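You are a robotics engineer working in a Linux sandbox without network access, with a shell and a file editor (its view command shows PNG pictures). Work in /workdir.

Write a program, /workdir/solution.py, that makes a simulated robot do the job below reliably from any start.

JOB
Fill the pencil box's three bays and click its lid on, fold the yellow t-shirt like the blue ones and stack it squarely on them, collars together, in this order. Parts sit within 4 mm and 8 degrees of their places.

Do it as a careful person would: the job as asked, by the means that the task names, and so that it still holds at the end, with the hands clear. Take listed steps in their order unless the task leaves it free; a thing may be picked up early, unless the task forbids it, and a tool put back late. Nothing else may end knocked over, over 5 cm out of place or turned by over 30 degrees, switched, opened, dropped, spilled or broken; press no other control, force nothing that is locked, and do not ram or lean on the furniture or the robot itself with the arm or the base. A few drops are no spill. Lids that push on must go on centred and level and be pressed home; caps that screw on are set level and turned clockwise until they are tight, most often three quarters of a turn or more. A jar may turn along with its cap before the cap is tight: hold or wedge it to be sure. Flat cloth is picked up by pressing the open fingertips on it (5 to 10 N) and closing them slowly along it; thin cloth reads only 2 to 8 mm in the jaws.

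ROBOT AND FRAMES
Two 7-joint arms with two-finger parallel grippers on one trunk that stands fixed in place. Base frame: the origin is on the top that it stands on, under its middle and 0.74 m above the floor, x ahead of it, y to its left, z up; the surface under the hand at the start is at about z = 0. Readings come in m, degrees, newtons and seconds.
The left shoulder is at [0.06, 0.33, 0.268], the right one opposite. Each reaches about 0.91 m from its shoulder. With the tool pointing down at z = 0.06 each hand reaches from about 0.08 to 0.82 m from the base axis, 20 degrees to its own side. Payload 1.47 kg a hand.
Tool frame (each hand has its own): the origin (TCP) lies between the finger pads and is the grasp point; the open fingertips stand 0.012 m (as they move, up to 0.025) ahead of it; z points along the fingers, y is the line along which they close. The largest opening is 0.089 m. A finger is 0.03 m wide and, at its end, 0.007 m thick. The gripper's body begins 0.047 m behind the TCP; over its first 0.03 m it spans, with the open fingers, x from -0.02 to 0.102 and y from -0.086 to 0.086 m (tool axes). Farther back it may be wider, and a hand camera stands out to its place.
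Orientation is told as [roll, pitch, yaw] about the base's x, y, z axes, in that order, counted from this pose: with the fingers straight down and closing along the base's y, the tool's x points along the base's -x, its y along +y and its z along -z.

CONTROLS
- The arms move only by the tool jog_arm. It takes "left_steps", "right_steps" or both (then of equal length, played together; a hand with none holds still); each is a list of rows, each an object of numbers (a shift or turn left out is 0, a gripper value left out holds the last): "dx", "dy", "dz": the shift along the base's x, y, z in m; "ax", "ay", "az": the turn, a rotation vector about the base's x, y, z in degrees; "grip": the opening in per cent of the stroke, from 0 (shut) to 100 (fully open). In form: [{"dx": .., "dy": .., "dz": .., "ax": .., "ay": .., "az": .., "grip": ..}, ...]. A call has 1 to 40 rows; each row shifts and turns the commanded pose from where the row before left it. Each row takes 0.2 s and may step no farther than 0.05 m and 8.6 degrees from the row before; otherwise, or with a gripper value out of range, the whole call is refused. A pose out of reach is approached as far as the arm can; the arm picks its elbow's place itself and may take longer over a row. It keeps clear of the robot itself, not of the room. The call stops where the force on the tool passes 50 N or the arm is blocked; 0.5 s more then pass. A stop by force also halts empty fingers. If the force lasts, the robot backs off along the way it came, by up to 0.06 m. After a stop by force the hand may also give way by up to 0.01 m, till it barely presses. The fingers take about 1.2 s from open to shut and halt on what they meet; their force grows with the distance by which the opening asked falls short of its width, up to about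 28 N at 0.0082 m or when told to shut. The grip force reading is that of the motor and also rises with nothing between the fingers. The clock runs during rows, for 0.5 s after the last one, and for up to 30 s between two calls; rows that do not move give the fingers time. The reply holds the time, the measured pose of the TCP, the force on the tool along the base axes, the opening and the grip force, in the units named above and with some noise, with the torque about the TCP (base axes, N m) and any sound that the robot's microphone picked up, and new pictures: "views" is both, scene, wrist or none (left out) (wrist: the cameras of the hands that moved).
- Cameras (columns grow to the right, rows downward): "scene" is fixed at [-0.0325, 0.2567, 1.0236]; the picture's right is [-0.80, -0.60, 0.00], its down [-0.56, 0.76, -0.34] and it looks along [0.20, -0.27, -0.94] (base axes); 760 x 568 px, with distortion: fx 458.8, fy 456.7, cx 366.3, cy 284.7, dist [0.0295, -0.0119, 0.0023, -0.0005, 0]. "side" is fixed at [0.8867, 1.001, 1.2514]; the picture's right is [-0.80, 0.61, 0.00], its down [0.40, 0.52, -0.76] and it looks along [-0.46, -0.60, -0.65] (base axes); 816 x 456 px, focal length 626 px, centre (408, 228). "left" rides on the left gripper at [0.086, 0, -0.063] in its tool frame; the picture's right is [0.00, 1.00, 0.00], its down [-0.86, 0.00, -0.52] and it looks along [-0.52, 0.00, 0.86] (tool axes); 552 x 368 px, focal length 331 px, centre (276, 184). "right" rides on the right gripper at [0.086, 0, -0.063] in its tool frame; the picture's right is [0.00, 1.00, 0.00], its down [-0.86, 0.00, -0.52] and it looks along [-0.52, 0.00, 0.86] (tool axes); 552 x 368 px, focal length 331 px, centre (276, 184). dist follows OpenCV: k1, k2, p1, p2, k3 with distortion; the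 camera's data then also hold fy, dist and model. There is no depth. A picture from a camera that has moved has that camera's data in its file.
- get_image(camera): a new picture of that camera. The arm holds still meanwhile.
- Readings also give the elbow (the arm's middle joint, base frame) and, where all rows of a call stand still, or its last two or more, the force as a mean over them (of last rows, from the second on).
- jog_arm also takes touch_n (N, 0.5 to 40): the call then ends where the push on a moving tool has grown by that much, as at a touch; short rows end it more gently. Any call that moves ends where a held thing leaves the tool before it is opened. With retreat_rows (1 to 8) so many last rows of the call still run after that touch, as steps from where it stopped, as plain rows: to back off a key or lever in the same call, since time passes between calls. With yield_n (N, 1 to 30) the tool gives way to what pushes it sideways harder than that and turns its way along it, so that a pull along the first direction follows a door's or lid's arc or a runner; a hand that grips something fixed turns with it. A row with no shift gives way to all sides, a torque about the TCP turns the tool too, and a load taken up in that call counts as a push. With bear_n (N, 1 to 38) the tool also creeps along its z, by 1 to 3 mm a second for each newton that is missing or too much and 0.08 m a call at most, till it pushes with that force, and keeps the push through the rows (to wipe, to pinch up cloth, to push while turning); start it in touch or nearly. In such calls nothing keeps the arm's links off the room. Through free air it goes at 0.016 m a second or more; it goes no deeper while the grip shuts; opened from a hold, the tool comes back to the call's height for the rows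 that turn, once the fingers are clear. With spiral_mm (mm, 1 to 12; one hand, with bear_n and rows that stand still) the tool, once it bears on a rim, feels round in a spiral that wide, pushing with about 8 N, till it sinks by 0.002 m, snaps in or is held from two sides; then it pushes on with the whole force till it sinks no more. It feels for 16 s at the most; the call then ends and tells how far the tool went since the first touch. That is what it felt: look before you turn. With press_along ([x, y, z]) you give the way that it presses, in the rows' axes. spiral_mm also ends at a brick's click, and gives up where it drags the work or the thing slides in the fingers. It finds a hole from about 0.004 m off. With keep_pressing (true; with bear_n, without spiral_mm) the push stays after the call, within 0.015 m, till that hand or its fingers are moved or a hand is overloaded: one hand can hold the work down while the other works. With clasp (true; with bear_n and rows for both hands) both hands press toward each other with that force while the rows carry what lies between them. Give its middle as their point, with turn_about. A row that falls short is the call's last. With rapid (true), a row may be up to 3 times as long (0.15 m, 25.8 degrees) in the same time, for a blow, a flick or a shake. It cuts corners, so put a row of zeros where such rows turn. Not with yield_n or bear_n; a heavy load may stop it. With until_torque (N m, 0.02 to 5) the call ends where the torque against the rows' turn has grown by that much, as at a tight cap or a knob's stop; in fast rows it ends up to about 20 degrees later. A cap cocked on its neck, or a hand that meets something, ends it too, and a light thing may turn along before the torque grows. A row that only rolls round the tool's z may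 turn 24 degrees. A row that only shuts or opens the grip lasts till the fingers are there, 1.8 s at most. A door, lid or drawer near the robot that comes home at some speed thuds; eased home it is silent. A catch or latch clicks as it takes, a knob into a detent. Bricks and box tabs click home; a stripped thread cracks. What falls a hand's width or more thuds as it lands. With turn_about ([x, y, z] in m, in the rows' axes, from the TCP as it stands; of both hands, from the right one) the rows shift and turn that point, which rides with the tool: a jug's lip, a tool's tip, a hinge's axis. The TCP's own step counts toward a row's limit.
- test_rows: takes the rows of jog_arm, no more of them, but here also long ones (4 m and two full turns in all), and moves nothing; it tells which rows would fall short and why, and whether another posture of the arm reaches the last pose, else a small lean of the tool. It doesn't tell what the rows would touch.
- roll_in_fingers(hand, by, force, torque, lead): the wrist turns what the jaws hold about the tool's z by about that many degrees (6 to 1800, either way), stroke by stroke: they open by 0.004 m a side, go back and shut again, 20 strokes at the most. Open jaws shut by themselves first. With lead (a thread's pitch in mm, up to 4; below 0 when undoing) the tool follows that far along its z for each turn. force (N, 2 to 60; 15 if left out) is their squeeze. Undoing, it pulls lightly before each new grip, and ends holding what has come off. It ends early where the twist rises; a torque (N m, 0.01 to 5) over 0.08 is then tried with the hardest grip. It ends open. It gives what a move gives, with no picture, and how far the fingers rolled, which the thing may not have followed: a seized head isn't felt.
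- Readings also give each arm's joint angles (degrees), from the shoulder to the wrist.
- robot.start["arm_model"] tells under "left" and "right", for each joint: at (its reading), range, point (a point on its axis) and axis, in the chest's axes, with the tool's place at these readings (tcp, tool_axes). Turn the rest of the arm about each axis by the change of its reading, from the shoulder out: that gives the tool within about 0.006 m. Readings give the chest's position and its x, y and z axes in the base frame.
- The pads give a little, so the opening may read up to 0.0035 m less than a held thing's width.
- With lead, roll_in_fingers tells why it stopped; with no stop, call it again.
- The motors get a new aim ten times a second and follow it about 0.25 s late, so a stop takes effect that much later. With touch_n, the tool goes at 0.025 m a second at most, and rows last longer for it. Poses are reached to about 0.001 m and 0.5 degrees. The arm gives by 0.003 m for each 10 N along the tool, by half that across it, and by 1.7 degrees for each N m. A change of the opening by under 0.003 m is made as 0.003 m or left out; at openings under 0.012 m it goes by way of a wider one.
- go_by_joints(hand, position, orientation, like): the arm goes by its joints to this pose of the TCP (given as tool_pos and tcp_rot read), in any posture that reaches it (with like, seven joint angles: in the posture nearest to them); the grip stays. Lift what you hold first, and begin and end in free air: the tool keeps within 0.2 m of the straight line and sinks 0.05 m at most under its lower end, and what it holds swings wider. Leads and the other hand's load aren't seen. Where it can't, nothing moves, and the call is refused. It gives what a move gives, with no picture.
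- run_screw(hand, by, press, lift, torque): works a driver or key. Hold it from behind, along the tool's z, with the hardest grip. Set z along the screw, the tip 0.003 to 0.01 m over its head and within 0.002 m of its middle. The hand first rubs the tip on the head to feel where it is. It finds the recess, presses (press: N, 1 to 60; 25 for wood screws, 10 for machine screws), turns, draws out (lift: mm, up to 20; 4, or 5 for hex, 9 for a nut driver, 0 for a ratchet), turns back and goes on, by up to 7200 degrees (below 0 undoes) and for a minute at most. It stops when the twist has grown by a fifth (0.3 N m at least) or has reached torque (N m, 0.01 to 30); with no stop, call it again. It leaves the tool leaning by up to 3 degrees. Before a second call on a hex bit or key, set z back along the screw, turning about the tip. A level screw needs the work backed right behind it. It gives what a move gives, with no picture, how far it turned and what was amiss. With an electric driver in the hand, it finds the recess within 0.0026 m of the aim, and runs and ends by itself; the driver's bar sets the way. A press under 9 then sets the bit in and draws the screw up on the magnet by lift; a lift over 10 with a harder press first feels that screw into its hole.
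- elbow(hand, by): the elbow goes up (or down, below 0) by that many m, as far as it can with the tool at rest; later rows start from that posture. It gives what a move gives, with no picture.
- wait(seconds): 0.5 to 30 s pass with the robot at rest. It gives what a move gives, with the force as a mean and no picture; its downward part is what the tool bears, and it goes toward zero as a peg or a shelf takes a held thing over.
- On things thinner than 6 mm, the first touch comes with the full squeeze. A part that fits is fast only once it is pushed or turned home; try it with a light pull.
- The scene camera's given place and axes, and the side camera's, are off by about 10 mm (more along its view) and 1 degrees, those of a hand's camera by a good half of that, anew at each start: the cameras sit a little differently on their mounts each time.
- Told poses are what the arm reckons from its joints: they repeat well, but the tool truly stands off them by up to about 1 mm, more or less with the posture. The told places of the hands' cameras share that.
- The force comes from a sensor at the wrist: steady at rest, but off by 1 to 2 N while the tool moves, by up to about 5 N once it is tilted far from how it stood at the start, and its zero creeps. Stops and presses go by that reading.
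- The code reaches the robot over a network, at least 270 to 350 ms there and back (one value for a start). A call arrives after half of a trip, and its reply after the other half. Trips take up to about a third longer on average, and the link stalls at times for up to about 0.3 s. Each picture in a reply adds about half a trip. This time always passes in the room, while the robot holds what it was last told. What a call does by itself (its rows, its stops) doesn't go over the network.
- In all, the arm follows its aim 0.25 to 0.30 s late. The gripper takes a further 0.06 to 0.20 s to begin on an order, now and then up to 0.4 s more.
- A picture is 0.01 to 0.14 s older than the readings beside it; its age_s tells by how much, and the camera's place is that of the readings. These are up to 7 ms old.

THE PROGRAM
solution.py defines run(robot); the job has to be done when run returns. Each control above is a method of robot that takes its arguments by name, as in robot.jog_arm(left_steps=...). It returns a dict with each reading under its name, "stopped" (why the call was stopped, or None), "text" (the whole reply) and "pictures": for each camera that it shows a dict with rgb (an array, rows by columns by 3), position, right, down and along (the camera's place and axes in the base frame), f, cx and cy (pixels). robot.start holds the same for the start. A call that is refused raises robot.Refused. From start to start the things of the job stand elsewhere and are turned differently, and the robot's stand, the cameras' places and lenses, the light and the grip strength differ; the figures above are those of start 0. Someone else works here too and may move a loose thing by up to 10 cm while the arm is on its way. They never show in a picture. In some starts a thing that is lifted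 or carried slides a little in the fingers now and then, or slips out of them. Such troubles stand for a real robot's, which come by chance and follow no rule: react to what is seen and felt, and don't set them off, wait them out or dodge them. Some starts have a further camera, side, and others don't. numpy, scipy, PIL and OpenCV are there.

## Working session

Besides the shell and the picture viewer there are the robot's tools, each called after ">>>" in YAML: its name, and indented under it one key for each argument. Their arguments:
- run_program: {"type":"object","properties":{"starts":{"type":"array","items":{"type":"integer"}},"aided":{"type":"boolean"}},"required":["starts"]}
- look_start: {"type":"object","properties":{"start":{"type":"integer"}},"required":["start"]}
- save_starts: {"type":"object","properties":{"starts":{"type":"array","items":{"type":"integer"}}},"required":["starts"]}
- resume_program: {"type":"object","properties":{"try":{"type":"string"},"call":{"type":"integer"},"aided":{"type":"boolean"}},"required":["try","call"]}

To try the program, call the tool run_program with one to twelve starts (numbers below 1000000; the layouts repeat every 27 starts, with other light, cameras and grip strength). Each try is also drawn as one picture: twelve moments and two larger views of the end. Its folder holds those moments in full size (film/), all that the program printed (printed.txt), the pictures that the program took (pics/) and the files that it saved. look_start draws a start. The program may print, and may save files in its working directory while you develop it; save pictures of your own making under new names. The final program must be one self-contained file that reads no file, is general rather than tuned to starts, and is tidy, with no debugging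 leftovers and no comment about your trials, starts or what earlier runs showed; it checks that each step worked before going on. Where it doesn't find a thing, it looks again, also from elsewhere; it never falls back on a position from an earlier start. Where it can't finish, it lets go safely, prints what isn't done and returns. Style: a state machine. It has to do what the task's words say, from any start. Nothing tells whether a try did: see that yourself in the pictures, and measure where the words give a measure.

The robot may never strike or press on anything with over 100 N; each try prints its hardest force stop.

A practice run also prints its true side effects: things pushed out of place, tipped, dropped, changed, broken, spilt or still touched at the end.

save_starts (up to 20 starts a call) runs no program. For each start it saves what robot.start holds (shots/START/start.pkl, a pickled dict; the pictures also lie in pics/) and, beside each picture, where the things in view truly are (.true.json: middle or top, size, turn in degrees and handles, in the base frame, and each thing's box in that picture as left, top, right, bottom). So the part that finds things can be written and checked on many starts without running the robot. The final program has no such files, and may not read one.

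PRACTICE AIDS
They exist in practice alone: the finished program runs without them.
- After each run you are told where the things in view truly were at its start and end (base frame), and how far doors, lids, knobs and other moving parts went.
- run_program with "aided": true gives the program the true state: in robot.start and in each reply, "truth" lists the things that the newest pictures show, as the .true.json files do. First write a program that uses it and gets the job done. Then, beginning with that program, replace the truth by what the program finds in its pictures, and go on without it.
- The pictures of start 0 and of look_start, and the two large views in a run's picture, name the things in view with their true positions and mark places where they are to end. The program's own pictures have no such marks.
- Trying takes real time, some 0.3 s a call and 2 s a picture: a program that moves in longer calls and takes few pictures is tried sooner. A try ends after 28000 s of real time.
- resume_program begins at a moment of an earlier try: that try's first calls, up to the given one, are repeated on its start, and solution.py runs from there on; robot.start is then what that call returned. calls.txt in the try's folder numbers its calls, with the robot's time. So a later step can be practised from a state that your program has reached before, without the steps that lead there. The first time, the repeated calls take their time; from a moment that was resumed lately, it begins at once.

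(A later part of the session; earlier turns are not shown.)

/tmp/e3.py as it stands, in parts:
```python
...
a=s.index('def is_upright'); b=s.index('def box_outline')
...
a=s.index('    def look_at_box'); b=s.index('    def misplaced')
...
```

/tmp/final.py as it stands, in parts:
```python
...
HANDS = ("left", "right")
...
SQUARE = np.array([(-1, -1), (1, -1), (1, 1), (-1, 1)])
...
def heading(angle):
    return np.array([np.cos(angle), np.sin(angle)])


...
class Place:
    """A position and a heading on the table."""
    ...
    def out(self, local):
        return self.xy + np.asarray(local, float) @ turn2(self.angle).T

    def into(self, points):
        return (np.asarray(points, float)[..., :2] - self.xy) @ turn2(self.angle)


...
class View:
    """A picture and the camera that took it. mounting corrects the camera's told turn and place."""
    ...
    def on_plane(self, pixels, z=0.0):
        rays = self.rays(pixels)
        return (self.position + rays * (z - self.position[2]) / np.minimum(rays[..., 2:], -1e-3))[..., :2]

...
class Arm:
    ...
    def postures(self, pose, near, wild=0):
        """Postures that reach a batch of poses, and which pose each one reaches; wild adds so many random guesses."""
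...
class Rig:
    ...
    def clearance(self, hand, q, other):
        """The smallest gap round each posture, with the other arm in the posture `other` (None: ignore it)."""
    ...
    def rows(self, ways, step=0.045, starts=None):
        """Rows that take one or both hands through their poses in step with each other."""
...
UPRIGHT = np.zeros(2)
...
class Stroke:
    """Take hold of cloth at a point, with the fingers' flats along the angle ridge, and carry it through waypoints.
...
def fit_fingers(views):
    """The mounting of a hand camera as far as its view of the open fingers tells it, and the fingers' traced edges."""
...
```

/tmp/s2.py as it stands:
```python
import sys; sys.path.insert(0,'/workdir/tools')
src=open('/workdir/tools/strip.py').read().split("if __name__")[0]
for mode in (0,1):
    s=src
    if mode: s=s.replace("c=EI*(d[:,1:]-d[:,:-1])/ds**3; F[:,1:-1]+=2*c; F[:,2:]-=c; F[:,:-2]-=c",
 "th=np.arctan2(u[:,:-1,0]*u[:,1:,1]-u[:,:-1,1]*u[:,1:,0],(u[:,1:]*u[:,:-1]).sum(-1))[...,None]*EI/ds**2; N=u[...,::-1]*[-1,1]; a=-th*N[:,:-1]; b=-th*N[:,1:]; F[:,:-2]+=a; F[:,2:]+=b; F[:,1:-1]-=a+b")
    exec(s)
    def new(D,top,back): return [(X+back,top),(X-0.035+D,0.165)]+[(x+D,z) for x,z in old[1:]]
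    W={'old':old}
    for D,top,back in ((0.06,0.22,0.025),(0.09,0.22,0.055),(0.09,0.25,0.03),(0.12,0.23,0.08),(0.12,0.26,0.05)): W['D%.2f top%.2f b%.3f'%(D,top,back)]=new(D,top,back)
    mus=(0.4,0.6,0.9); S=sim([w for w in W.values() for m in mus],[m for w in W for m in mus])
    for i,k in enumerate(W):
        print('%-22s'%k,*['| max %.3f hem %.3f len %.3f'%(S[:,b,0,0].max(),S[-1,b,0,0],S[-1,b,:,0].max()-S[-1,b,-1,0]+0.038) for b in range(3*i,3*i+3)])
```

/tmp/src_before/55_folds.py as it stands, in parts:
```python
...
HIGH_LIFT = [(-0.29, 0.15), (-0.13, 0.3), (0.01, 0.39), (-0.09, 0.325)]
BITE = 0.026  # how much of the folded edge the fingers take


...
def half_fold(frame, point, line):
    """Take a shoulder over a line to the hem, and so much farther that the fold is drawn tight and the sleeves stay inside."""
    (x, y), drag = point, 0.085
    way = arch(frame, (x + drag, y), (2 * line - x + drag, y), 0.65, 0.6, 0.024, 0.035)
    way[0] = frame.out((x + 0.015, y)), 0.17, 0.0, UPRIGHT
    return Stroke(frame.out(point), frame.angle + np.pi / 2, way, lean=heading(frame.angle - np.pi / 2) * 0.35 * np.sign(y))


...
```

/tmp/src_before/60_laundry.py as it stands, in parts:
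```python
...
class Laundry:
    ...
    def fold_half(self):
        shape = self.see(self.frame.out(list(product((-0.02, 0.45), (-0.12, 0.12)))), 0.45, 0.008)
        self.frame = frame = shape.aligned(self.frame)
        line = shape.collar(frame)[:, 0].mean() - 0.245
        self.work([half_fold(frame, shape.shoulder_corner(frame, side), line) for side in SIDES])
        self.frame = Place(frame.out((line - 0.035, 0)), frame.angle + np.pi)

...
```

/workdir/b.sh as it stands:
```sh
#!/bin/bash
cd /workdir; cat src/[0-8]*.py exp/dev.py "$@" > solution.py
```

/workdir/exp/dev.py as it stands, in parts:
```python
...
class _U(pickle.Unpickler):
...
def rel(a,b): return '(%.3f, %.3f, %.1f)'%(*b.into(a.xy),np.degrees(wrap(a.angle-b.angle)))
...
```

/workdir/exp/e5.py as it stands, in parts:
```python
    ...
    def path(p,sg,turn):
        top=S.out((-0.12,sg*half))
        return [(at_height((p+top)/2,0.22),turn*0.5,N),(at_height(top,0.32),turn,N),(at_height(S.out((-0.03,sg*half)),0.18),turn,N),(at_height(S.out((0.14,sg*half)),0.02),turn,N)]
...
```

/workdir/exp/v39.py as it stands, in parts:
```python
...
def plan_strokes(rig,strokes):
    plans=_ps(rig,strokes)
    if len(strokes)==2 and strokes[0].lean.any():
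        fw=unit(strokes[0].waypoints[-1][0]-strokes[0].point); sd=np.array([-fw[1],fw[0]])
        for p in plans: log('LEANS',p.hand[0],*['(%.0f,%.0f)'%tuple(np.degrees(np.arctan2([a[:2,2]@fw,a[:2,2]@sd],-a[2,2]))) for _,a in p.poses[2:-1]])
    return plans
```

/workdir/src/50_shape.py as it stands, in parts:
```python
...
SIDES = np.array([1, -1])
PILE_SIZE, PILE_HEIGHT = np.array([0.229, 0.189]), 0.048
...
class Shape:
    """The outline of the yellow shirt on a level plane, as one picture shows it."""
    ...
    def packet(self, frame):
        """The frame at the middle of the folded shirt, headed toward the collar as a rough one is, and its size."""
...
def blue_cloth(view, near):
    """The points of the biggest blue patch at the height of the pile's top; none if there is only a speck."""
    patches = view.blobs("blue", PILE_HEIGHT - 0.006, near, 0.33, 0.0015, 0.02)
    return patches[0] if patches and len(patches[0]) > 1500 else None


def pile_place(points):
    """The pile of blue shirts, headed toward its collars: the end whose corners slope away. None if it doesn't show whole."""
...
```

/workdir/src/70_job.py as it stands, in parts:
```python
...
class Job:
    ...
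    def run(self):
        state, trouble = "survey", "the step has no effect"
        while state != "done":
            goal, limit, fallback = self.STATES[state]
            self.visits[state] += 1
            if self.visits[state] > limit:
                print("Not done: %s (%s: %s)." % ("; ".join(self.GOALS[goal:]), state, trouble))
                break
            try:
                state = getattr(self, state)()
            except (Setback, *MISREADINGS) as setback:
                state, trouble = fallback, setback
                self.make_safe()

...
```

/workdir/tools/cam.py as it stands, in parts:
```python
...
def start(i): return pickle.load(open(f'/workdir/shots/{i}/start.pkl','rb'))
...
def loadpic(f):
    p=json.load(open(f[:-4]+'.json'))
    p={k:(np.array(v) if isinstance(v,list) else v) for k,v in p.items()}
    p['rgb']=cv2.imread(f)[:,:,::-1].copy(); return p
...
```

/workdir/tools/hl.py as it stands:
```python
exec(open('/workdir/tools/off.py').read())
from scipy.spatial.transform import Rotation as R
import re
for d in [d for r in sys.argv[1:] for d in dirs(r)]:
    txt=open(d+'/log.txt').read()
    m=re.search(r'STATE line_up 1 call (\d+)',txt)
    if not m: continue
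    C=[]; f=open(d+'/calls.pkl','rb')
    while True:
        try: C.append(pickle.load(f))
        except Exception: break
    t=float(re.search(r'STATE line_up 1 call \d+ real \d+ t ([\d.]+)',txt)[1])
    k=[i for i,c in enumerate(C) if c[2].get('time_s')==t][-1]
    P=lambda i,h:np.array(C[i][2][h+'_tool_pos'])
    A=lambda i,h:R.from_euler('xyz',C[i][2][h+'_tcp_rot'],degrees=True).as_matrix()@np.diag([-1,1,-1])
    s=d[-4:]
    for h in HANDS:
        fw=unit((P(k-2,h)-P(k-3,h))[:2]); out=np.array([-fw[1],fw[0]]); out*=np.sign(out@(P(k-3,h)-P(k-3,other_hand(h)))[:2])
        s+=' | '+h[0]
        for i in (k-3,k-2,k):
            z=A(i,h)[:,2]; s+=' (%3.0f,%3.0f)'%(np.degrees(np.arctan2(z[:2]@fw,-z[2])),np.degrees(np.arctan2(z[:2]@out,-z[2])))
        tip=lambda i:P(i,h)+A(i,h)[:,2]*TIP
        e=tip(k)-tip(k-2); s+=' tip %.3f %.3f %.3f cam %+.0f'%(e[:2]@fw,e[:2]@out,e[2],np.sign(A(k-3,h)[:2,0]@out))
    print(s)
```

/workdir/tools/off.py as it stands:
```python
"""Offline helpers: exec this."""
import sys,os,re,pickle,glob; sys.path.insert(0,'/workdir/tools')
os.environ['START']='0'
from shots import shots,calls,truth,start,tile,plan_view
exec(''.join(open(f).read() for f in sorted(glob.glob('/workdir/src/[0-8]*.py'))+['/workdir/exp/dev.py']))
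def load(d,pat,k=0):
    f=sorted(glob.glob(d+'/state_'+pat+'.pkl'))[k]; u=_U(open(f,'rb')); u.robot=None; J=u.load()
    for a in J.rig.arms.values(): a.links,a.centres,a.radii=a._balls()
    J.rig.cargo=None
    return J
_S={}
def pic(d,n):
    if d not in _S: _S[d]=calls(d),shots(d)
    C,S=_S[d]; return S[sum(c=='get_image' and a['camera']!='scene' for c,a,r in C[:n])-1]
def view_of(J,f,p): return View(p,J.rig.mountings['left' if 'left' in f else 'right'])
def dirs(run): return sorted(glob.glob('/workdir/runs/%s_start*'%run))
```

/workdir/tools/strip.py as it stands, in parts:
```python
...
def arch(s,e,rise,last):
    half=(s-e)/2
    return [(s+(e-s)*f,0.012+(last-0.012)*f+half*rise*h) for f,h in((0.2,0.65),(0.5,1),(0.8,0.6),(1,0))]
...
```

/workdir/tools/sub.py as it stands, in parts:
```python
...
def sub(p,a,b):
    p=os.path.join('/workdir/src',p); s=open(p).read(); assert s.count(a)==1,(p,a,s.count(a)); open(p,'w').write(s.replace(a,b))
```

```bash
cd /workdir; for f in runs/02[2-9]_*/log.txt runs/03*/log.txt; do awk -v f=$f '/^STATE/{s=$2} /STATE find_pile/{p=1} p&&(/left the tool/||/SETBACK/){print f,s,substr($0,1,170)}' $f; done | sed 's/runs.//;s/.log.txt//'; grep -n "def jog" -A22 src/20_arm.py; awk 'NR>300' runs/038_start3008/calls.txt | awk '{printf "%s:%.1f%s ",$1,$2-p,substr($4,1,2);p=$2}'
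```

```text
022_start21 fold_half SETBACK fold_half the fingers took no cloth
022_start21 fold_half SETBACK fold_half the fingers took no cloth
023_start8 spread SETBACK spread the hands cannot reach the shirt as it lies
023_start8 spread SETBACK spread the hands cannot reach the shirt as it lies
032_start1087 fold_sides SETBACK fold_sides go_by_joints was refused: it found no way there; nothing moved
032_start1087 fold_sides SETBACK fold_sides stopped in row 11 (right hand): the arm was blocked (upper arm on something outside); the commanded pose is now the measured one
032_start1093 fold_half SETBACK fold_half the fingers took no cloth
032_start1106 square_up SETBACK square_up the hands cannot reach the work as it lies
032_start1106 square_up SETBACK square_up the hands cannot reach the work as it lies
032_start1106 square_up SETBACK square_up the hands cannot reach the work as it lies
032_start1106 square_up SETBACK square_up the hands cannot reach the work as it lies
032_start1106 square_up SETBACK square_up the hands cannot reach the work as it lies
037_start2042 fold_sides SETBACK fold_sides a pose was out of reach
037_start2043 fold_sides SETBACK fold_sides the right arm did not come into its posture
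468:    def jog(self, rows, most=40, **options):
469-        count = len(next(iter(rows.values())))
470-        for part in np.array_split(np.arange(count), np.ceil(count / most)):
471-            reply = self.call("jog_arm", **{h + "_steps": r[part[0]:part[-1] + 1] for h, r in rows.items()}, **options)
472-            if reply["stopped"]:
473-                break
474-        return reply
475-
476-    def follow(self, hand, poses, step=0.045, opening=None, **options):
477-        rows = self.rows({hand: poses}, step)
478-        if opening is not None:
479-            rows[hand][0].update(grip_row(opening))
480-        return self.jog(rows, **options)
481-
482-    def shift(self, hand, offset, step=0.045, **options):
483-        position, axes = self.pose(hand)
484-        return self.follow(hand, [(position + offset, axes)], step, **options)
485-
486-    def settle_on(self, hand, pose):
487-        """Go to a pose and take out what is left of the error."""
488-        for _ in range(3):
489-            unhindered(self.follow(hand, [pose]))
490-            position, axes = self.pose(hand)
301:640.4jo 302:0.4ge 303:7.1go 304:4.4jo 305:3.1go 306:2.0jo 307:2.0jo 308:6.4jo 309:3.9jo 310:1.7jo 311:2.3jo 312:2.3go 313:2.2jo 314:0.4ge 315:3.4go 316:2.3go 317:1.2jo 318:0.4ge 319:3.3go 320:1.2jo 321:1.7jo 322:3.4jo 323:1.5jo 324:3.0go 325:2.0jo 326:0.4ge 327:2.2go 328:1.1jo 329:0.4ge 330:3.3go 331:2.1go 332:2.0go 333:2.3go 334:2.4go 335:2.6go 336:2.6jo 337:1.5jo 338:2.0jo 339:4.0jo 340:1.7jo 341:1.8jo 342:3.0go 343:1.9jo 344:0.4ge 
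```

```bash
cd /workdir; sed -e 's/STATE line_up 1 call/STATE fold_sides 2 call/g' tools/hl.py > /tmp/h2.py; sed -e 's/STATE line_up 1 call/STATE fold_sides 3 call/g' tools/hl.py > /tmp/h3.py; python3 /tmp/h2.py 037 2>&1 | cut -c1-170; echo; python3 /tmp/h3.py 037 2>&1| cut -c1-170; awk '/STATE fold_sides/{p=1} /STATE fold_half/{exit} p' runs/037_start2032/log.txt | cut -c1-200
```

```text
2025 | l ( -0,  0) (-32, -9) (-10,-15) tip 0.011 0.005 0.081 cam +1 | r (  0, -0) ( 11, 32) ( 11, 32) tip 0.029 -0.017 0.077 cam -1
2027 | l ( -0,  0) (-32,-10) (-32,-10) tip 0.022 0.006 0.074 cam +1 | r ( -4, 11) (-12, 15) (  5, 17) tip 0.031 -0.010 0.079 cam -1
2028 | l ( -0,  0) (-32,-10) ( -9,-16) tip 0.012 0.006 0.080 cam +1 | r ( -0, -0) ( 11, 32) ( 11, 32) tip 0.030 -0.017 0.077 cam -1
2032 | l ( -0,  0) (-32,-12) ( -8,-16) tip 0.012 0.007 0.080 cam +1 | r ( -0, -0) ( 12, 32) ( 10, 32) tip 0.030 -0.017 0.076 cam -1
2037 | l (  0, 12) (-29, 11) (-37, 12) tip 0.022 -0.004 0.073 cam -1 | r (  0, -0) (-37,  2) (-37,  1) tip 0.053 -0.004 0.075 cam -1
2038 | l ( -0, 12) (-29, 12) (-30, 12) tip 0.019 -0.004 0.077 cam -1 | r ( -0, -1) (-37,  1) (-29,  1) tip 0.049 -0.002 0.074 cam -1
2042 | l (  0, 12) (-30, 12) (-29, 12) tip 0.019 -0.004 0.076 cam -1 | r (  0, -0) (-37, -1) (-18, -0) tip 0.043 0.003 0.078 cam -1
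2043 | l (  0,  0) (  0,  0) (  0,  0) tip 0.000 0.000 0.000 cam +0 | r (  0,  0) ( -0, -0) ( -0, -0) tip -0.000 -0.000 0.016 cam -1
2046 | l ( -0,  1) (-32, -9) (-32, -8) tip 0.022 0.006 0.075 cam +1 | r (  0, -1) (  5, 17) ( 17,  6) tip 0.025 -0.011 0.076 cam +1
2047 | l ( -0,  0) (-32, -9) (-32, -8) tip 0.022 0.005 0.075 cam +1 | r ( -0, -0) (  6, 18) ( 17,  5) tip 0.025 -0.013 0.076 cam +1
2048 | l (  0,  0) (-32,-10) ( -9,-16) tip 0.012 0.007 0.080 cam +1 | r (  0,  0) ( 11, 32) ( 11, 31) tip 0.028 -0.017 0.078 cam -1
2051 | l (  0, 12) (-30, 12) (-30, 13) tip 0.019 -0.006 0.075 cam -1 | r ( -0, -0) (-37,  1) (-28,  2) tip 0.049 -0.002 0.077 cam -1

2025 | l ( -0, 24) (-39, 35) (-39, 35) tip 0.022 -0.014 0.070 cam +1 | r (-13,-21) (  9,-32) (  9,-32) tip 0.031 0.013 0.076 cam +1
2027 | l ( -0, 24) (-39, 34) (-39, 34) tip 0.023 -0.013 0.070 cam +1 | r (-20,-32) (-20,-28) ( 10,-32) tip 0.031 0.013 0.074 cam -1
2028 | l (  1, 24) (-19, 24) (-19, 24) tip 0.014 -0.011 0.077 cam -1 | r (-12,-21) (-13,-13) ( 12,-31) tip 0.029 0.015 0.079 cam -1
2032 | l ( -0, 24) (-38, 35) (-39, 35) tip 0.022 -0.013 0.070 cam +1 | r ( -0, -0) ( -0,  0) ( 18, -3) tip 0.027 -0.000 0.081 cam -1
2037 | l ( -0,  0) (-33, -3) (-33, -3) tip 0.023 0.003 0.075 cam -1 | r ( -0, -0) (-29,  2) (-29,  2) tip 0.049 -0.002 0.077 cam -1
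2038 | l (  0,  0) (-33, -5) (-33, -4) tip 0.023 0.005 0.075 cam +1 | r ( -0, -0) (-36,  1) (-37,  1) tip 0.051 -0.002 0.074 cam -1
2042 | l ( 10, -5) ( 12, -7) ( 16,-14) tip 0.038 -0.004 0.031 cam +1 | r ( -0,  0) ( -0,  0) ( -0,  0) tip -0.000 0.000 0.000 cam -1
2043 | l ( -0,  0) (-32, -9) (-32, -9) tip 0.023 0.004 0.073 cam +1 | r ( -0, -0) ( 12,-13) ( 12,-13) tip 0.027 0.007 0.077 cam -1
2046 | l ( -0,  0) (-33, -3) (-33, -3) tip 0.021 0.002 0.076 cam -1 | r (-12,-21) (  5,-17) (  0,  0) tip 0.043 0.010 0.078 cam +1
2047 | l (  0, 24) (-39, 35) (-39, 35) tip 0.022 -0.014 0.069 cam +1 | r (-13,-21) (  8,-32) ( -0,  0) tip 0.043 0.007 0.076 cam +1
2048 | l ( 44,-25) ( 44,-25) ( 44,-25) tip -0.021 0.014 0.072 cam +1 | r (-21,-27) (-21,-27) (-10,-15) tip 0.024 -0.023 0.077 cam +1
2051 | l ( -0,  0) (-33, -3) (-33, -3) tip 0.023 0.004 0.075 cam -1 | r ( -1, 12) (-29, 19) (-29, 19) tip 0.049 -0.010 0.076 cam -1
STATE fold_sides 1 call 221 real 2189 t 430.8
  #222 go_by_joints real 3.6 (2192) t=433.5  ('l', [-0.405, 0.2581, 0.4956], [0.4, 0.8, -0.1], 0.0885)
  #223 jog_arm real 1.3 (2194) t=434.6  ('l', [-0.4048, 0.2578, 0.4956], [0.6, 0.3, -0.2], 0.0885)
  #224 get_image real 2.4 (2196) t=None 
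SIDE [0.031 0.128]
SIDE [0.326 0.221]
PLANS [('l', 0.9, 0, [0, 9, 22, 29, 33, 18]), ('r', 7.3, 16, [0, 9, 8, 17, 32, 32])]
  #225 go_by_joints real 5.2 (2204) t=439.7  ('l', [-0.3626, 0.4842, 0.3498], [0.4, 0.3, 0.0], 0.0885)
  #226 go_by_joints real 6.2 (2212) t=444.9  ('r', [-0.2547, 0.0344, 0.6051], [-2.1, 1.0, 0.8], 0.0274)
  #227 go_by_joints real 2.6 (2215) t=446.6  ('r', [-0.2176, 0.1482, 0.65], [-2.7, 1.2, 0.8], 0.0274)
  #228 go_by_joints real 4.2 (2219) t=449.6  ('r', [-0.1471, 0.2985, 0.0933], [-0.4, -0.3, -0.1], 0.0274)
  #229 go_by_joints real 3.9 (2223) t=452.6  ('l', [-0.4446, 0.3896, 0.0936], [0.5, 0.2, 0.0], 0.0885)
  #230 jog_arm real 2.7 (2226) t=454.7  ('l', [-0.4445, 0.3897, 0.0937], [0.8, 0.2, 0.0], 0.0274) ('r', [-0.1475, 0.2981, 0.0942], [0.0, 0.2, -0.2], 0.0274)
  #231 jog_arm real 17.3 (2243) t=456.5  ('l', [-0.4445, 0.3891, 0.0282], [0.9, -0.4, 3.8], 0.0274) ('r', [-0.1477, 0.2988, 0.0282], [-0.2, -0.5, 3.2], 0.0277)
  #232 jog_arm real 199.5 (2443) t=462.8  ('l', [-0.4457, 0.3888, 0.0279], [1.0, 0.6, 7.3], 0.0053) ('r', [-0.1483, 0.2998, 0.0276], [-0.7, -0.6, 7.0], 0.0023)
  #233 jog_arm real 112.1 (2555) t=466.0  ('l', [-0.4838, 0.3111, 0.0324], [0.6, 0.5, 0.9], 0.0034) ('r', [-0.2729, 0.1033, 0.0425], [-0.5, 0.6, -0.8], 0.0023)
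  #234 jog_arm real 39.8 (2595) t=467.5  ('l', [-0.4841, 0.3103, 0.0333], [0.3, 0.7, 2.1], 0.0277) ('r', [-0.2721, 0.1022, 0.0424], [-0.4, 0.2, -1.0], 0.0274)
  #235 jog_arm real 47.6 (2642) t=469.5  ('l', [-0.4932, 0.3127, 0.1155], [0.4, 0.1, -0.3], 0.0277) ('r', [-0.3037, 0.0863, 0.1183], [-0.3, 0.1, -1.4], 0.0274)
STATE fold_sides 2 call 235 real 2642 t 469.5
  #236 go_by_joints real 15.9 (2658) t=472.3  ('r', [-0.1775, -0.1352, 0.1816], [-0.4, 0.1, -1.4], 0.0274)
  #237 go_by_joints real 1.9 (2660) t=473.8  ('r', [-0.2846, -0.0403, 0.3501], [-0.1, 0.0, -0.5], 0.0274)
  #238 go_by_joints real 3.2 (2663) t=476.6  ('l', [-0.4045, 0.2578, 0.4964], [0.3, 0.6, 0.2], 0.0277)
  #239 jog_arm real 2.6 (2666) t=478.6  ('l', [-0.4046, 0.2575, 0.4961], [0.3, 0.6, -0.2], 0.0889)
  #240 get_image real 1.7 (2668) t=None 
SIDE [ 0.015 -0.134]
SIDE [ 0.316 -0.224]
PLANS [('l', 2.2, 0, [23, 25, 28, 46, 46, 46]), ('r', 4.9, 16, [0, 0, 11, 8, 0, 17])]
  #241 go_by_joints real 6.8 (2678) t=483.9  ('r', [-0.4096, -0.0636, 0.0935], [-0.5, -0.1, -0.3], 0.0274)
  #242 go_by_joints real 4.2 (2682) t=486.6  ('l', [-0.6065, 0.1845, 0.0963], [0.5, 0.5, -0.3], 0.0889)
  #243 jog_arm real 3.2 (2685) t=488.6  ('l', [-0.6066, 0.1845, 0.0968], [0.7, 0.6, -0.4], 0.027) ('r', [-0.4094, -0.0632, 0.0939], [-0.3, 0.0, -0.3], 0.0274)
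  #244 jog_arm real 16.7 (2702) t=490.3  ('l', [-0.6072, 0.1844, 0.0316], [0.9, 0.6, 3.1], 0.0274) ('r', [-0.4098, -0.0623, 0.0277], [0.4, -0.4, 3.0], 0.0274)
  #245 jog_arm real 76.9 (2779) t=492.9  ('l', [-0.6083, 0.1848, 0.0312], [0.0, 1.0, 6.4], 0.003) ('r', [-0.4108, -0.0609, 0.0273], [0.6, -0.2, 7.9], 0.0027)
  #246 jog_arm real 99.5 (2878) t=496.0  ('l', [-0.539, 0.266, 0.0328], [0.4, -0.1, 1.8], 0.003) ('r', [-0.2592, 0.1312, 0.0405], [-0.3, 0.1, 0.1], 0.0027)
  #247 jog_arm real 45.2 (2923) t=497.5  ('l', [-0.5386, 0.2664, 0.0324], [0.0, 0.4, 2.4], 0.0274) ('r', [-0.2588, 0.131, 0.0402], [0.0, 0.2, -0.3], 0.027)
  #248 jog_arm real 50.4 (2974) t=499.6  ('l', [-0.5148, 0.274, 0.103], [0.7, 0.5, -0.4], 0.0274) ('r', [-0.2463, 0.1454, 0.1199], [-0.5, 0.4, -0.1], 0.027)
STATE fold_sides 3 call 248 real 2974 t 499.6
  #249 go_by_joints real 4.9 (2979) t=502.5  ('r', [-0.2847, -0.0403, 0.35], [-0.1, 0.1, -0.2], 0.027)
  #250 go_by_joints real 4.6 (2984) t=505.8  ('l', [-0.3343, 0.1705, 0.5018], [0.2, 0.4, -0.5], 0.0274)
  #251 jog_arm real 2.7 (2986) t=507.8  ('l', [-0.3347, 0.1705, 0.5016], [0.4, 0.6, -0.3], 0.0885)
  #252 get_image real 1.9 (2988) t=None 
```

```bash
cd /workdir; ./b.sh; cat > tools/hf.py <<'E'
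exec(open('/workdir/tools/off.py').read())
import re,time
log=lambda *a:None
def hf(frame,point,line,drag,b,top):
    x,y=point
    way = arch(frame, (x + drag, y), (2 * line - x + drag, y), 0.65, 0.6, 0.024, 0.035)
    way[0] = frame.out((x + b, y)), top, 0.0, UPRIGHT
    return Stroke(frame.out(point), frame.angle + np.pi / 2, way, lean=heading(frame.angle - np.pi / 2) * 0.35 * np.sign(y))
from mock import Mock
for s in sys.argv[1:]:
    d='/workdir/runs/037_start'+s
    with open(sorted(glob.glob(d+'/state_*_line_up.pkl'))[0],'rb') as f: u=_U(f); u.robot=None; job=u.load()
    job.rig.now=dict(pickle.load(open('/workdir/shots/%d/start.pkl'%(int(s)%27),'rb')))
    H=re.findall(r'HALF \[ *([-\d.]+) +([-\d.]+) *\] ([\d.]+)',open(d+'/log.txt').read())[-2:]; H=np.array(H,float); line=H[0,2]
    fr=job.laundry.frame; fr=Place(fr.out((line-0.035,0)),fr.angle+np.pi)
    for v in ((0.175,0.105,0.17),(0.175,0.085,0.19)):
        st=[hf(fr,h[:2],line,*v) for h in H]; t=time.time()
        try: plans=plan_strokes(job.rig,st)
        except Setback: print(s,v,'FAIL'); continue
        fw=-heading(fr.angle); sd=np.array([-fw[1],fw[0]])
        for p in plans: print(s,v,p.hand[0],'%.1f'%p.cost,'gap %.3f'%job.rig.clearance(p.hand,np.array(p.postures[3:4]),None)[0],*['(%.0f,%.0f)'%tuple(np.degrees(np.arctan2([a[:2,2]@fw,a[:2,2]@sd],-a[2,2]))) for _,a in p.poses[2:-1]],
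          'rows',len(job.rig.rows({q.hand:q.poses[2:-2] for q in plans},0.048,{q.hand:q.poses[1] for q in plans})['left']),'%.1fs'%(time.time()-t),flush=True)
E
(python3 tools/hf.py 2025 2027 2028 2032 2038 2042 > /tmp/a1 2>&1 &); python3 tools/hf.py 2043 2046 2047 2048 2051 > /tmp/a2 2>&1; sleep 8; cat /tmp/a1 /tmp/a2
sed -i "s/for D,top,back in .*/for D,top,back in ((0.09,0.17,0.105),(0.09,0.19,0.085),(0.09,0.195,0.085)): W['D%.2f top%.3f b%.3f'%(D,top,back)]=[(X+back,top)]+new(D,top,back)[2:]/" /tmp/s2.py; python3 /tmp/s2.py
```

```text
2025 (0.175, 0.105, 0.17) l 0.6 gap 0.039 (0,12) (-26,23) (-17,12) (-28,13) (-35,14) (-35,14) rows 14 3.5s
2025 (0.175, 0.105, 0.17) r 1.5 gap 0.076 (-0,-24) (-0,-24) (-18,-25) (-18,-25) (-0,-24) (8,-17) rows 14 3.5s
2025 (0.175, 0.085, 0.19) l 0.4 gap 0.032 (0,12) (-17,12) (-17,12) (-28,13) (-35,14) (-35,14) rows 15 3.6s
2025 (0.175, 0.085, 0.19) r 1.5 gap 0.074 (-0,-24) (-0,-24) (-18,-25) (-18,-25) (-0,-24) (8,-17) rows 15 3.6s
2027 (0.175, 0.105, 0.17) l 1.2 gap 0.054 (-6,23) (-23,20) (-24,25) (-35,26) (-42,28) (-42,28) rows 16 3.6s
2027 (0.175, 0.105, 0.17) r 1.4 gap 0.044 (-0,-12) (-17,-12) (-17,-12) (-12,-14) (-0,-12) (7,-17) rows 16 3.6s
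2027 (0.175, 0.085, 0.19) l 1.2 gap 0.068 (-6,23) (-23,20) (-24,25) (-35,26) (-42,28) (-42,28) rows 16 3.8s
2027 (0.175, 0.085, 0.19) r 1.3 gap 0.040 (-0,-12) (-13,-13) (-17,-12) (-12,-14) (-0,-12) (7,-17) rows 16 3.8s
2028 (0.175, 0.105, 0.17) l 2.0 gap 0.040 (-6,23) (-23,20) (-24,25) (-35,26) (-42,28) (-42,28) rows 15 3.8s
2028 (0.175, 0.105, 0.17) r 1.3 gap 0.041 (0,-12) (-17,-12) (-17,-12) (-11,-14) (0,-12) (7,-17) rows 15 3.8s
2028 (0.175, 0.085, 0.19) l 0.5 gap 0.035 (0,12) (-17,12) (-17,12) (-28,13) (-35,14) (-35,14) rows 15 3.9s
2028 (0.175, 0.085, 0.19) r 1.6 gap 0.066 (0,-24) (0,-24) (-18,-25) (-18,-25) (0,-24) (7,-17) rows 15 3.9s
2032 (0.175, 0.105, 0.17) l 0.6 gap 0.028 (-0,12) (-17,12) (-17,12) (-28,13) (-35,14) (-35,14) rows 14 3.9s
2032 (0.175, 0.105, 0.17) r 1.4 gap 0.067 (-0,-24) (-0,-24) (-18,-25) (-18,-25) (0,-24) (7,-17) rows 14 3.9s
2032 (0.175, 0.085, 0.19) l 0.4 gap 0.038 (-0,12) (-16,9) (-17,12) (-28,13) (-35,14) (-35,14) rows 15 4.1s
2032 (0.175, 0.085, 0.19) r 1.4 gap 0.065 (-0,-24) (-0,-24) (-18,-25) (-18,-25) (0,-24) (7,-17) rows 15 4.1s
2038 (0.175, 0.105, 0.17) r 0.3 gap 0.057 (-0,12) (-0,12) (-12,13) (-28,13) (-28,13) (-17,12) rows 15 4.3s
2038 (0.175, 0.105, 0.17) l 1.9 gap 0.064 (0,-36) (-20,-37) (-20,-37) (-32,-39) (-37,-38) (-38,-39) rows 15 4.3s
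2038 (0.175, 0.085, 0.19) r 0.4 gap 0.067 (-0,24) (-0,24) (-18,25) (-29,26) (-27,21) (-11,14) rows 15 4.4s
2038 (0.175, 0.085, 0.19) l 1.7 gap 0.086 (0,-36) (-20,-37) (-20,-37) (-32,-39) (-37,-38) (-38,-39) rows 15 4.4s
2042 (0.175, 0.105, 0.17) r 0.3 gap 0.072 (0,12) (-14,11) (-17,12) (-28,13) (-28,13) (-17,12) rows 15 4.2s
2042 (0.175, 0.105, 0.17) l 2.0 gap 0.059 (-0,-36) (-22,-45) (-20,-37) (-32,-39) (-32,-39) (-36,-39) rows 15 4.2s
2043 (0.175, 0.105, 0.17) l 1.2 gap 0.031 (0,12) (-35,14) (-26,13) (-27,22) (-35,14) (-35,14) rows 15 3.5s
2043 (0.175, 0.105, 0.17) r 1.3 gap 0.053 (-0,-24) (-0,-24) (-9,-24) (-19,-25) (-0,-24) (7,-17) rows 15 3.5s
2043 (0.175, 0.085, 0.19) l 0.9 gap 0.041 (0,12) (-26,24) (-21,18) (-25,15) (-35,14) (-35,14) rows 15 3.5s
2043 (0.175, 0.085, 0.19) r 1.3 gap 0.050 (-0,-24) (-0,-24) (-18,-25) (-18,-25) (-0,-24) (7,-17) rows 15 3.5s
2046 (0.175, 0.105, 0.17) l 0.8 gap 0.032 (-0,12) (-35,14) (-17,12) (-28,13) (-35,14) (-35,14) rows 16 3.5s
2046 (0.175, 0.105, 0.17) r 1.6 gap 0.076 (0,-24) (0,-24) (-18,-25) (-18,-25) (0,-24) (22,-27) rows 16 3.6s
2046 (0.175, 0.085, 0.19) l 0.6 gap 0.040 (-0,12) (-26,23) (-17,12) (-28,13) (-35,14) (-35,14) rows 15 3.5s
2046 (0.175, 0.085, 0.19) r 1.6 gap 0.067 (0,-24) (0,-24) (-18,-25) (-18,-25) (0,-24) (8,-17) rows 15 3.5s
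2047 (0.175, 0.105, 0.17) l 0.6 gap 0.037 (0,12) (-35,14) (-17,12) (-28,13) (-35,14) (-35,14) rows 16 3.5s
2047 (0.175, 0.105, 0.17) r 1.5 gap 0.078 (-0,-24) (-0,-24) (-18,-25) (-18,-25) (-0,-24) (8,-16) rows 16 3.5s
2047 (0.175, 0.085, 0.19) l 0.5 gap 0.044 (0,12) (-26,23) (-17,12) (-28,13) (-35,14) (-35,14) rows 15 3.5s
2047 (0.175, 0.085, 0.19) r 1.5 gap 0.074 (-0,-24) (-0,-24) (-18,-25) (-18,-25) (-0,-24) (8,-16) rows 15 3.5s
2048 (0.175, 0.105, 0.17) l 1.2 gap 0.058 (-6,23) (-23,20) (-24,25) (-35,26) (-42,28) (-42,28) rows 14 3.6s
2048 (0.175, 0.105, 0.17) r 1.3 gap 0.037 (-0,-12) (-13,-13) (-17,-12) (-12,-14) (-0,-12) (7,-17) rows 14 3.6s
2048 (0.175, 0.085, 0.19) l 1.2 gap 0.072 (-6,23) (-23,20) (-24,25) (-35,26) (-42,28) (-42,28) rows 15 3.7s
2048 (0.175, 0.085, 0.19) r 1.3 gap 0.043 (-0,-12) (-13,-13) (-17,-12) (-12,-14) (-0,-12) (7,-17) rows 15 3.7s
2051 (0.175, 0.105, 0.17) r 0.3 gap 0.064 (0,12) (0,12) (-13,12) (-28,13) (-28,13) (-17,12) rows 14 3.8s
2051 (0.175, 0.105, 0.17) l 2.2 gap 0.050 (-0,-36) (-21,-45) (-20,-37) (-32,-39) (-32,-39) (-35,-40) rows 14 3.8s
2051 (0.175, 0.085, 0.19) r 0.4 gap 0.062 (0,24) (0,24) (-18,25) (-29,26) (-28,20) (-12,14) rows 15 4.1s
2051 (0.175, 0.085, 0.19) l 1.6 gap 0.054 (-6,-23) (-11,-32) (-24,-25) (-35,-26) (-42,-28) (-42,-28) rows 15 4.1s
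old                    | max 0.115 hem 0.092 len 0.243 | max 0.104 hem 0.094 len 0.245 | max 0.094 hem 0.093 len 0.244
D0.09 top0.170 b0.105  | max 0.211 hem 0.154 len 0.230 | max 0.198 hem 0.183 len 0.244 | max 0.186 hem 0.185 len 0.246
D0.09 top0.190 b0.085  | max 0.204 hem 0.154 len 0.230 | max 0.192 hem 0.183 len 0.245 | max 0.181 hem 0.155 len 0.231
D0.09 top0.195 b0.085  | max 0.208 hem 0.154 len 0.230 | max 0.196 hem 0.183 len 0.245 | max 0.185 hem 0.184 len 0.246
old                    | max 0.115 hem 0.115 len 0.248 | max 0.104 hem 0.104 len 0.240 | max 0.094 hem 0.094 len 0.239
D0.09 top0.170 b0.105  | max 0.211 hem 0.211 len 0.252 | max 0.198 hem 0.198 len 0.244 | max 0.186 hem 0.186 len 0.239
D0.09 top0.190 b0.085  | max 0.204 hem 0.204 len 0.248 | max 0.192 hem 0.192 len 0.240 | max 0.181 hem 0.181 len 0.238
D0.09 top0.195 b0.085  | max 0.208 hem 0.208 len 0.250 | max 0.196 hem 0.196 len 0.243 | max 0.185 hem 0.185 len 0.239
```

```bash
cd /workdir; sed -i 's/for v in .*/for v in ((0.205,0.09,0.215),):/' tools/hf.py
(python3 tools/hf.py 2025 2027 2028 2032 2038 > /tmp/a1 2>&1 &); python3 tools/hf.py 2042 2043 2046 2047 2048 2051 > /tmp/a2 2>&1; sleep 1; cat /tmp/a1 /tmp/a2
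sed -i "s/in ((0.09,0.17,0.105),(0.09,0.19,0.085),(0.09,0.195,0.085))/in ((0.12,0.21,0.09),(0.12,0.215,0.09),(0.12,0.22,0.09))/" /tmp/s2.py; python3 /tmp/s2.py
```

```text
2025 (0.205, 0.09, 0.215) l 0.6 gap 0.046 (0,12) (-25,24) (-17,12) (-28,13) (-35,14) (-35,14) rows 15 3.3s
2025 (0.205, 0.09, 0.215) r 1.1 gap 0.073 (-0,-24) (-0,-24) (-18,-25) (-24,-25) (-0,-24) (-0,-24) rows 15 3.3s
2027 (0.205, 0.09, 0.215) l 1.2 gap 0.062 (-6,23) (-23,20) (-24,25) (-35,26) (-42,28) (-42,28) rows 16 3.1s
2027 (0.205, 0.09, 0.215) r 1.2 gap 0.043 (-0,-12) (-17,-12) (-17,-12) (-17,-12) (-0,-12) (7,-17) rows 16 3.1s
2028 (0.205, 0.09, 0.215) l 0.7 gap 0.029 (0,12) (-17,12) (-17,12) (-28,13) (-35,14) (-35,14) rows 15 3.2s
2028 (0.205, 0.09, 0.215) r 1.1 gap 0.065 (0,-24) (0,-24) (-18,-25) (-24,-25) (0,-24) (0,-24) rows 15 3.2s
2032 (0.205, 0.09, 0.215) l 0.4 gap 0.037 (-0,12) (-17,12) (-17,12) (-28,13) (-35,14) (-35,14) rows 15 3.6s
2032 (0.205, 0.09, 0.215) r 1.0 gap 0.064 (-0,-24) (-0,-24) (-18,-25) (-24,-25) (0,-24) (0,-24) rows 15 3.6s
2038 (0.205, 0.09, 0.215) r 0.4 gap 0.065 (-0,24) (-0,24) (-18,25) (-29,26) (-28,21) (-11,14) rows 15 4.0s
2038 (0.205, 0.09, 0.215) l 1.7 gap 0.088 (0,-36) (-20,-37) (-20,-37) (-32,-39) (-32,-39) (-36,-38) rows 15 4.0s
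2042 (0.205, 0.09, 0.215) r 0.2 gap 0.063 (0,24) (0,24) (-18,25) (-29,26) (-36,27) (-27,22) rows 15 4.1s
2042 (0.205, 0.09, 0.215) l 1.7 gap 0.089 (-0,-36) (-20,-37) (-20,-37) (-32,-39) (-32,-39) (-35,-40) rows 15 4.1s
2043 (0.205, 0.09, 0.215) l 0.9 gap 0.034 (0,12) (-26,23) (-22,18) (-28,13) (-35,14) (-35,14) rows 15 3.1s
2043 (0.205, 0.09, 0.215) r 1.0 gap 0.050 (-0,-24) (-0,-24) (-18,-25) (-11,-24) (-11,-24) (-0,-24) rows 15 3.1s
2046 (0.205, 0.09, 0.215) l 0.7 gap 0.033 (-0,12) (-26,23) (-17,12) (-28,13) (-35,14) (-35,14) rows 15 3.1s
2046 (0.205, 0.09, 0.215) r 1.0 gap 0.073 (0,-24) (0,-24) (-18,-25) (-24,-25) (0,-24) (0,-24) rows 15 3.1s
2047 (0.205, 0.09, 0.215) l 0.5 gap 0.038 (0,12) (-26,23) (-17,12) (-28,13) (-35,14) (-35,14) rows 15 3.7s
2047 (0.205, 0.09, 0.215) r 1.0 gap 0.074 (-0,-24) (-0,-24) (-18,-25) (-24,-25) (-0,-24) (-0,-24) rows 15 3.7s
2048 (0.205, 0.09, 0.215) l 1.2 gap 0.066 (-6,23) (-23,20) (-24,25) (-35,26) (-42,28) (-42,28) rows 15 3.7s
2048 (0.205, 0.09, 0.215) r 1.3 gap 0.035 (-0,-12) (-13,-13) (-17,-12) (-17,-12) (-0,-12) (7,-17) rows 15 3.7s
2051 (0.205, 0.09, 0.215) r 0.2 gap 0.060 (0,24) (0,24) (-18,25) (-29,26) (-29,26) (-28,20) rows 17 4.0s
2051 (0.205, 0.09, 0.215) l 1.7 gap 0.029 (-6,-23) (16,-30) (-24,-25) (-35,-26) (-42,-28) (-42,-28) rows 17 4.0s
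old                    | max 0.115 hem 0.092 len 0.243 | max 0.104 hem 0.094 len 0.245 | max 0.094 hem 0.093 len 0.244
D0.12 top0.210 b0.090  | max 0.227 hem 0.183 len 0.229 | max 0.216 hem 0.184 len 0.230 | max 0.204 hem 0.186 len 0.232
D0.12 top0.215 b0.090  | max 0.232 hem 0.183 len 0.230 | max 0.220 hem 0.214 len 0.245 | max 0.208 hem 0.185 len 0.231
D0.12 top0.220 b0.090  | max 0.237 hem 0.184 len 0.230 | max 0.225 hem 0.184 len 0.231 | max 0.213 hem 0.212 len 0.243
old                    | max 0.115 hem 0.115 len 0.248 | max 0.104 hem 0.104 len 0.240 | max 0.094 hem 0.094 len 0.239
D0.12 top0.210 b0.090  | max 0.227 hem 0.227 len 0.243 | max 0.216 hem 0.216 len 0.238 | max 0.204 hem 0.204 len 0.234
D0.12 top0.215 b0.090  | max 0.232 hem 0.232 len 0.247 | max 0.220 hem 0.220 len 0.240 | max 0.208 hem 0.208 len 0.237
D0.12 top0.220 b0.090  | max 0.237 hem 0.237 len 0.250 | max 0.225 hem 0.225 len 0.241 | max 0.213 hem 0.213 len 0.239
```

```bash
cd /workdir; cat > /tmp/st.py <<'E'
exec(open('/workdir/tools/off.py').read())
from cam import loadpic
log=lambda *a:None
def stray(self, frame, c, h):
    edge, found = frame.into(self.edge), []
    for side in SIDES:
        x, y = edge[(np.abs(edge[:, 0] + c) < h) & (edge[:, 1] * side > 0)].T
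        inner = x < np.inf
        for _ in range(4):
            out = (y - np.polyval(np.polyfit(x[inner], y[inner], 1), x)) * side
            inner = out <= np.percentile(out, 60)
        found.append((np.array([x, y])[:, np.argmax(out)], out.max()))
    return max(found, key=lambda pair: pair[1])
for d in dirs('038'):
    F=sorted(glob.glob(d+'/pics/*_left.png')+glob.glob(d+'/pics/*_right.png'))
    M={h:fit_fingers([View(loadpic([f for f in F if h in f][-1]))])[0] for h in HANDS}
    V=lambda f:View(loadpic(f),M['left' if 'left' in f else 'right'])
    near=V(F[-1]).on_plane(np.array([[276,150.]]),0.05)[0]; on=[]
    for f in F[::-1][:9]:
        v=V(f)
        if np.linalg.norm(v.on_plane(np.array([[276,150.]]),0.05)[0]-near)>0.1: continue
        pts=blue_cloth(v,near)
        if pts is not None and (pile:=pile_place(pts)): break
        on.insert(0,(f,v))
    for f,v in on:
        sh=Shape(v,pile.xy,0.06); fr,sz=sh.packet(pile); c=SQUARE*sz/2; E=pile.into(sh.edge)
        print(d[-4:],os.path.basename(f)[:3],rel(fr,pile),sz,'misfit %.3f'%np.abs(pile.into(fr.out(c))-c).max(),*['%s %.4f'%stray(sh,fr,*a) for a in((0.008,0.078),(0.013,0.073))],'beyond %.3f'%(np.abs(E[:,1]).max()-PILE_SIZE[1]/2))
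E
python3 /tmp/st.py
```

```text
3000 391 (-0.002, -0.004, -1.6) [0.218 0.194] misfit 0.007 [-0.084  0.093] 0.0046 [-0.084  0.093] 0.0045 beyond 0.011
3001 375 (0.002, 0.001, -1.1) [0.222 0.18 ] misfit 0.003 [-0.014  0.087] 0.0036 [-0.014  0.087] 0.0034 beyond 0.002
3002 353 (-0.012, -0.001, -10.9) [0.217 0.196] misfit 0.033 [-0.013  0.102] 0.0091 [-0.013  0.102] 0.0091 beyond 0.021
3002 363 (-0.008, 0.010, -4.4) [0.222 0.21 ] misfit 0.019 [0.002 0.108] 0.0048 [0.002 0.108] 0.0042 beyond 0.023
3003 339 (0.001, -0.008, -4.0) [0.221 0.187] misfit 0.016 [0.012 0.096] 0.0082 [0.012 0.096] 0.0083 beyond 0.022
3004 337 (0.003, -0.007, -6.0) [0.226 0.199] misfit 0.019 [0.07  0.109] 0.0060 [0.059 0.107] 0.0051 beyond 0.016
3004 347 (0.007, -0.003, -2.8) [0.23  0.202] misfit 0.012 [ 0.045 -0.105] 0.0140 [ 0.045 -0.105] 0.0051 beyond 0.015
3004 355 (0.006, -0.002, -1.2) [0.229 0.196] misfit 0.008 [ 0.004 -0.1  ] 0.0092 [ 0.004 -0.1  ] 0.0077 beyond 0.007
3005 339 (-0.002, 0.003, 2.7) [0.218 0.183] misfit 0.008 [0.069 0.094] 0.0043 [-0.006  0.092] 0.0036 beyond 0.010
3006 371 (0.003, -0.003, -2.3) [0.213 0.191] misfit 0.008 [ 0.069 -0.102] 0.0166 [ 0.059 -0.097] 0.0181 beyond 0.019
3006 379 (0.003, -0.002, -1.8) [0.213 0.181] misfit 0.006 [ 0.069 -0.091] 0.0091 [ 0.041 -0.089] 0.0068 beyond 0.005
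3007 332 (0.005, 0.003, 2.8) [0.22  0.186] misfit 0.010 [ 0.05  -0.094] 0.0053 [ 0.05  -0.094] 0.0059 beyond 0.013
3008 395 (0.013, 0.002, -1.1) [0.221 0.206] misfit 0.015 [-0.085  0.09 ] 0.0076 [-0.085  0.09 ] 0.0075 beyond 0.019
3009 379 (0.004, 0.001, -1.3) [0.223 0.192] misfit 0.006 [-0.086 -0.092] 0.0097 [-0.086 -0.092] 0.0103 beyond 0.007
3010 360 (0.005, 0.006, 3.9) [0.214 0.195] misfit 0.014 [ 0.065 -0.099] 0.0067 [ 0.06  -0.098] 0.0059 beyond 0.021
3011 389 (-0.002, -0.002, -3.5) [0.221 0.194] misfit 0.009 [-0.001  0.103] 0.0096 [-0.001  0.103] 0.0095 beyond 0.008
```

```bash
cd /workdir; cat > /tmp/e.py <<'E'
import sys; sys.path.insert(0,'/workdir/tools')
from sub import sub
sub('55_folds.py','''BITE = 0.026  # how much of the folded edge the fingers take
''','''DRAW = 0.18  # how far the shirt slides toward the robot as its shoulders are lifted
BITE = 0.026  # how much of the folded edge the fingers take
''')
sub('55_folds.py','''    """Take a shoulder over a line to the hem, and so much farther that the fold is drawn tight and the sleeves stay inside."""
    (x, y), drag = point, 0.085
    way = arch(frame, (x + drag, y), (2 * line - x + drag, y), 0.65, 0.6, 0.024, 0.035)
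    way[0] = frame.out((x + 0.015, y)), 0.17, 0.0, UPRIGHT
''','''    """Take a shoulder over a line to the hem. It draws the shirt nearer first, as the fingers of a stretched arm hook the cloth."""
    x, y = point
    way = arch(frame, (x + DRAW, y), (2 * line - x + DRAW, y), 0.65, 0.6, 0.024, 0.035)
    way[0] = frame.out((x + 0.085, y)), 0.195, 0.0, UPRIGHT
''')
sub('60_laundry.py','''(line - 0.035, 0)''','''(line + DRAW - 0.125, 0)''')
sub('70_job.py','''                state, trouble = fallback, setback
''','''                print("Setback in %s: %s." % (state, setback))
                state, trouble = fallback, setback
''')
E
python3 /tmp/e.py; ./b.sh; (python3 tools/mock2.py 15 17 > /tmp/a1 2>&1 &); python3 tools/mock2.py 26 20 > /tmp/a2 2>&1; sleep 6; grep -h -A6 "STATE fold_half\|STATE line_up 1" /tmp/a1 /tmp/a2 | grep "PLANS" ; grep -h "=====\|SETBACK\|Done\|Not done\|Error\|cpu" /tmp/a1 /tmp/a2; cat src/[0-8]*.py > solution.py; diff solution.py runs/038_start3000/solution.py; python3 -c "import ast;ast.parse(open('solution.py').read())"
```

```text
PLANS [('l', 1.7, 0, [36, 46, 46, 45, 45, 47]), ('r', 0.8, 0, [12, 12, 20, 25, 17, 12])]
PLANS [('l', 0.1, 0, [0, 0])]
PLANS [('r', 0.3, 0, [23, 23, 29, 36, 41, 32]), ('l', 2.9, -14, [23, 29, 31, 40, 46, 46])]
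PLANS [('l', 0.0, 0, [0, 0])]
PLANS [('r', 0.2, 0, [23, 23, 29, 36, 41, 32]), ('l', 2.9, -14, [23, 32, 32, 40, 43, 36])]
PLANS [('l', 0.0, 0, [0, 0])]
PLANS [('l', 2.8, 14, [48, 61, 58, 58, 61, 63]), ('r', 0.8, 0, [12, 17, 20, 25, 17, 12])]
PLANS [('l', 0.1, 0, [0, 0])]
===== 15
Done.
cpu 32.42889428138733
===== 17
Done.
cpu 38.25012731552124
===== 26
SETBACK tuck_in the hands cannot reach the work as it lies
Done.
cpu 37.95238256454468
===== 20
Done.
cpu 33.16536569595337
1873d1872
< DRAW = 0.18  # how far the shirt slides toward the robot as its shoulders are lifted
1916,1919c1915,1918
<     """Take a shoulder over a line to the hem. It draws the shirt nearer first, as the fingers of a stretched arm hook the cloth."""
<     x, y = point
<     way = arch(frame, (x + DRAW, y), (2 * line - x + DRAW, y), 0.65, 0.6, 0.024, 0.035)
<     way[0] = frame.out((x + 0.085, y)), 0.195, 0.0, UPRIGHT
---
>     """Take a shoulder over a line to the hem, and so much farther that the fold is drawn tight and the sleeves stay inside."""
>     (x, y), drag = point, 0.085
>     way = arch(frame, (x + drag, y), (2 * line - x + drag, y), 0.65, 0.6, 0.024, 0.035)
>     way[0] = frame.out((x + 0.015, y)), 0.17, 0.0, UPRIGHT
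2093c2092
<         self.frame = Place(frame.out((line + DRAW - 0.125, 0)), frame.angle + np.pi)
---
>         self.frame = Place(frame.out((line - 0.035, 0)), frame.angle + np.pi)
2189d2187
<                 print("Setback in %s: %s." % (state, setback))
```

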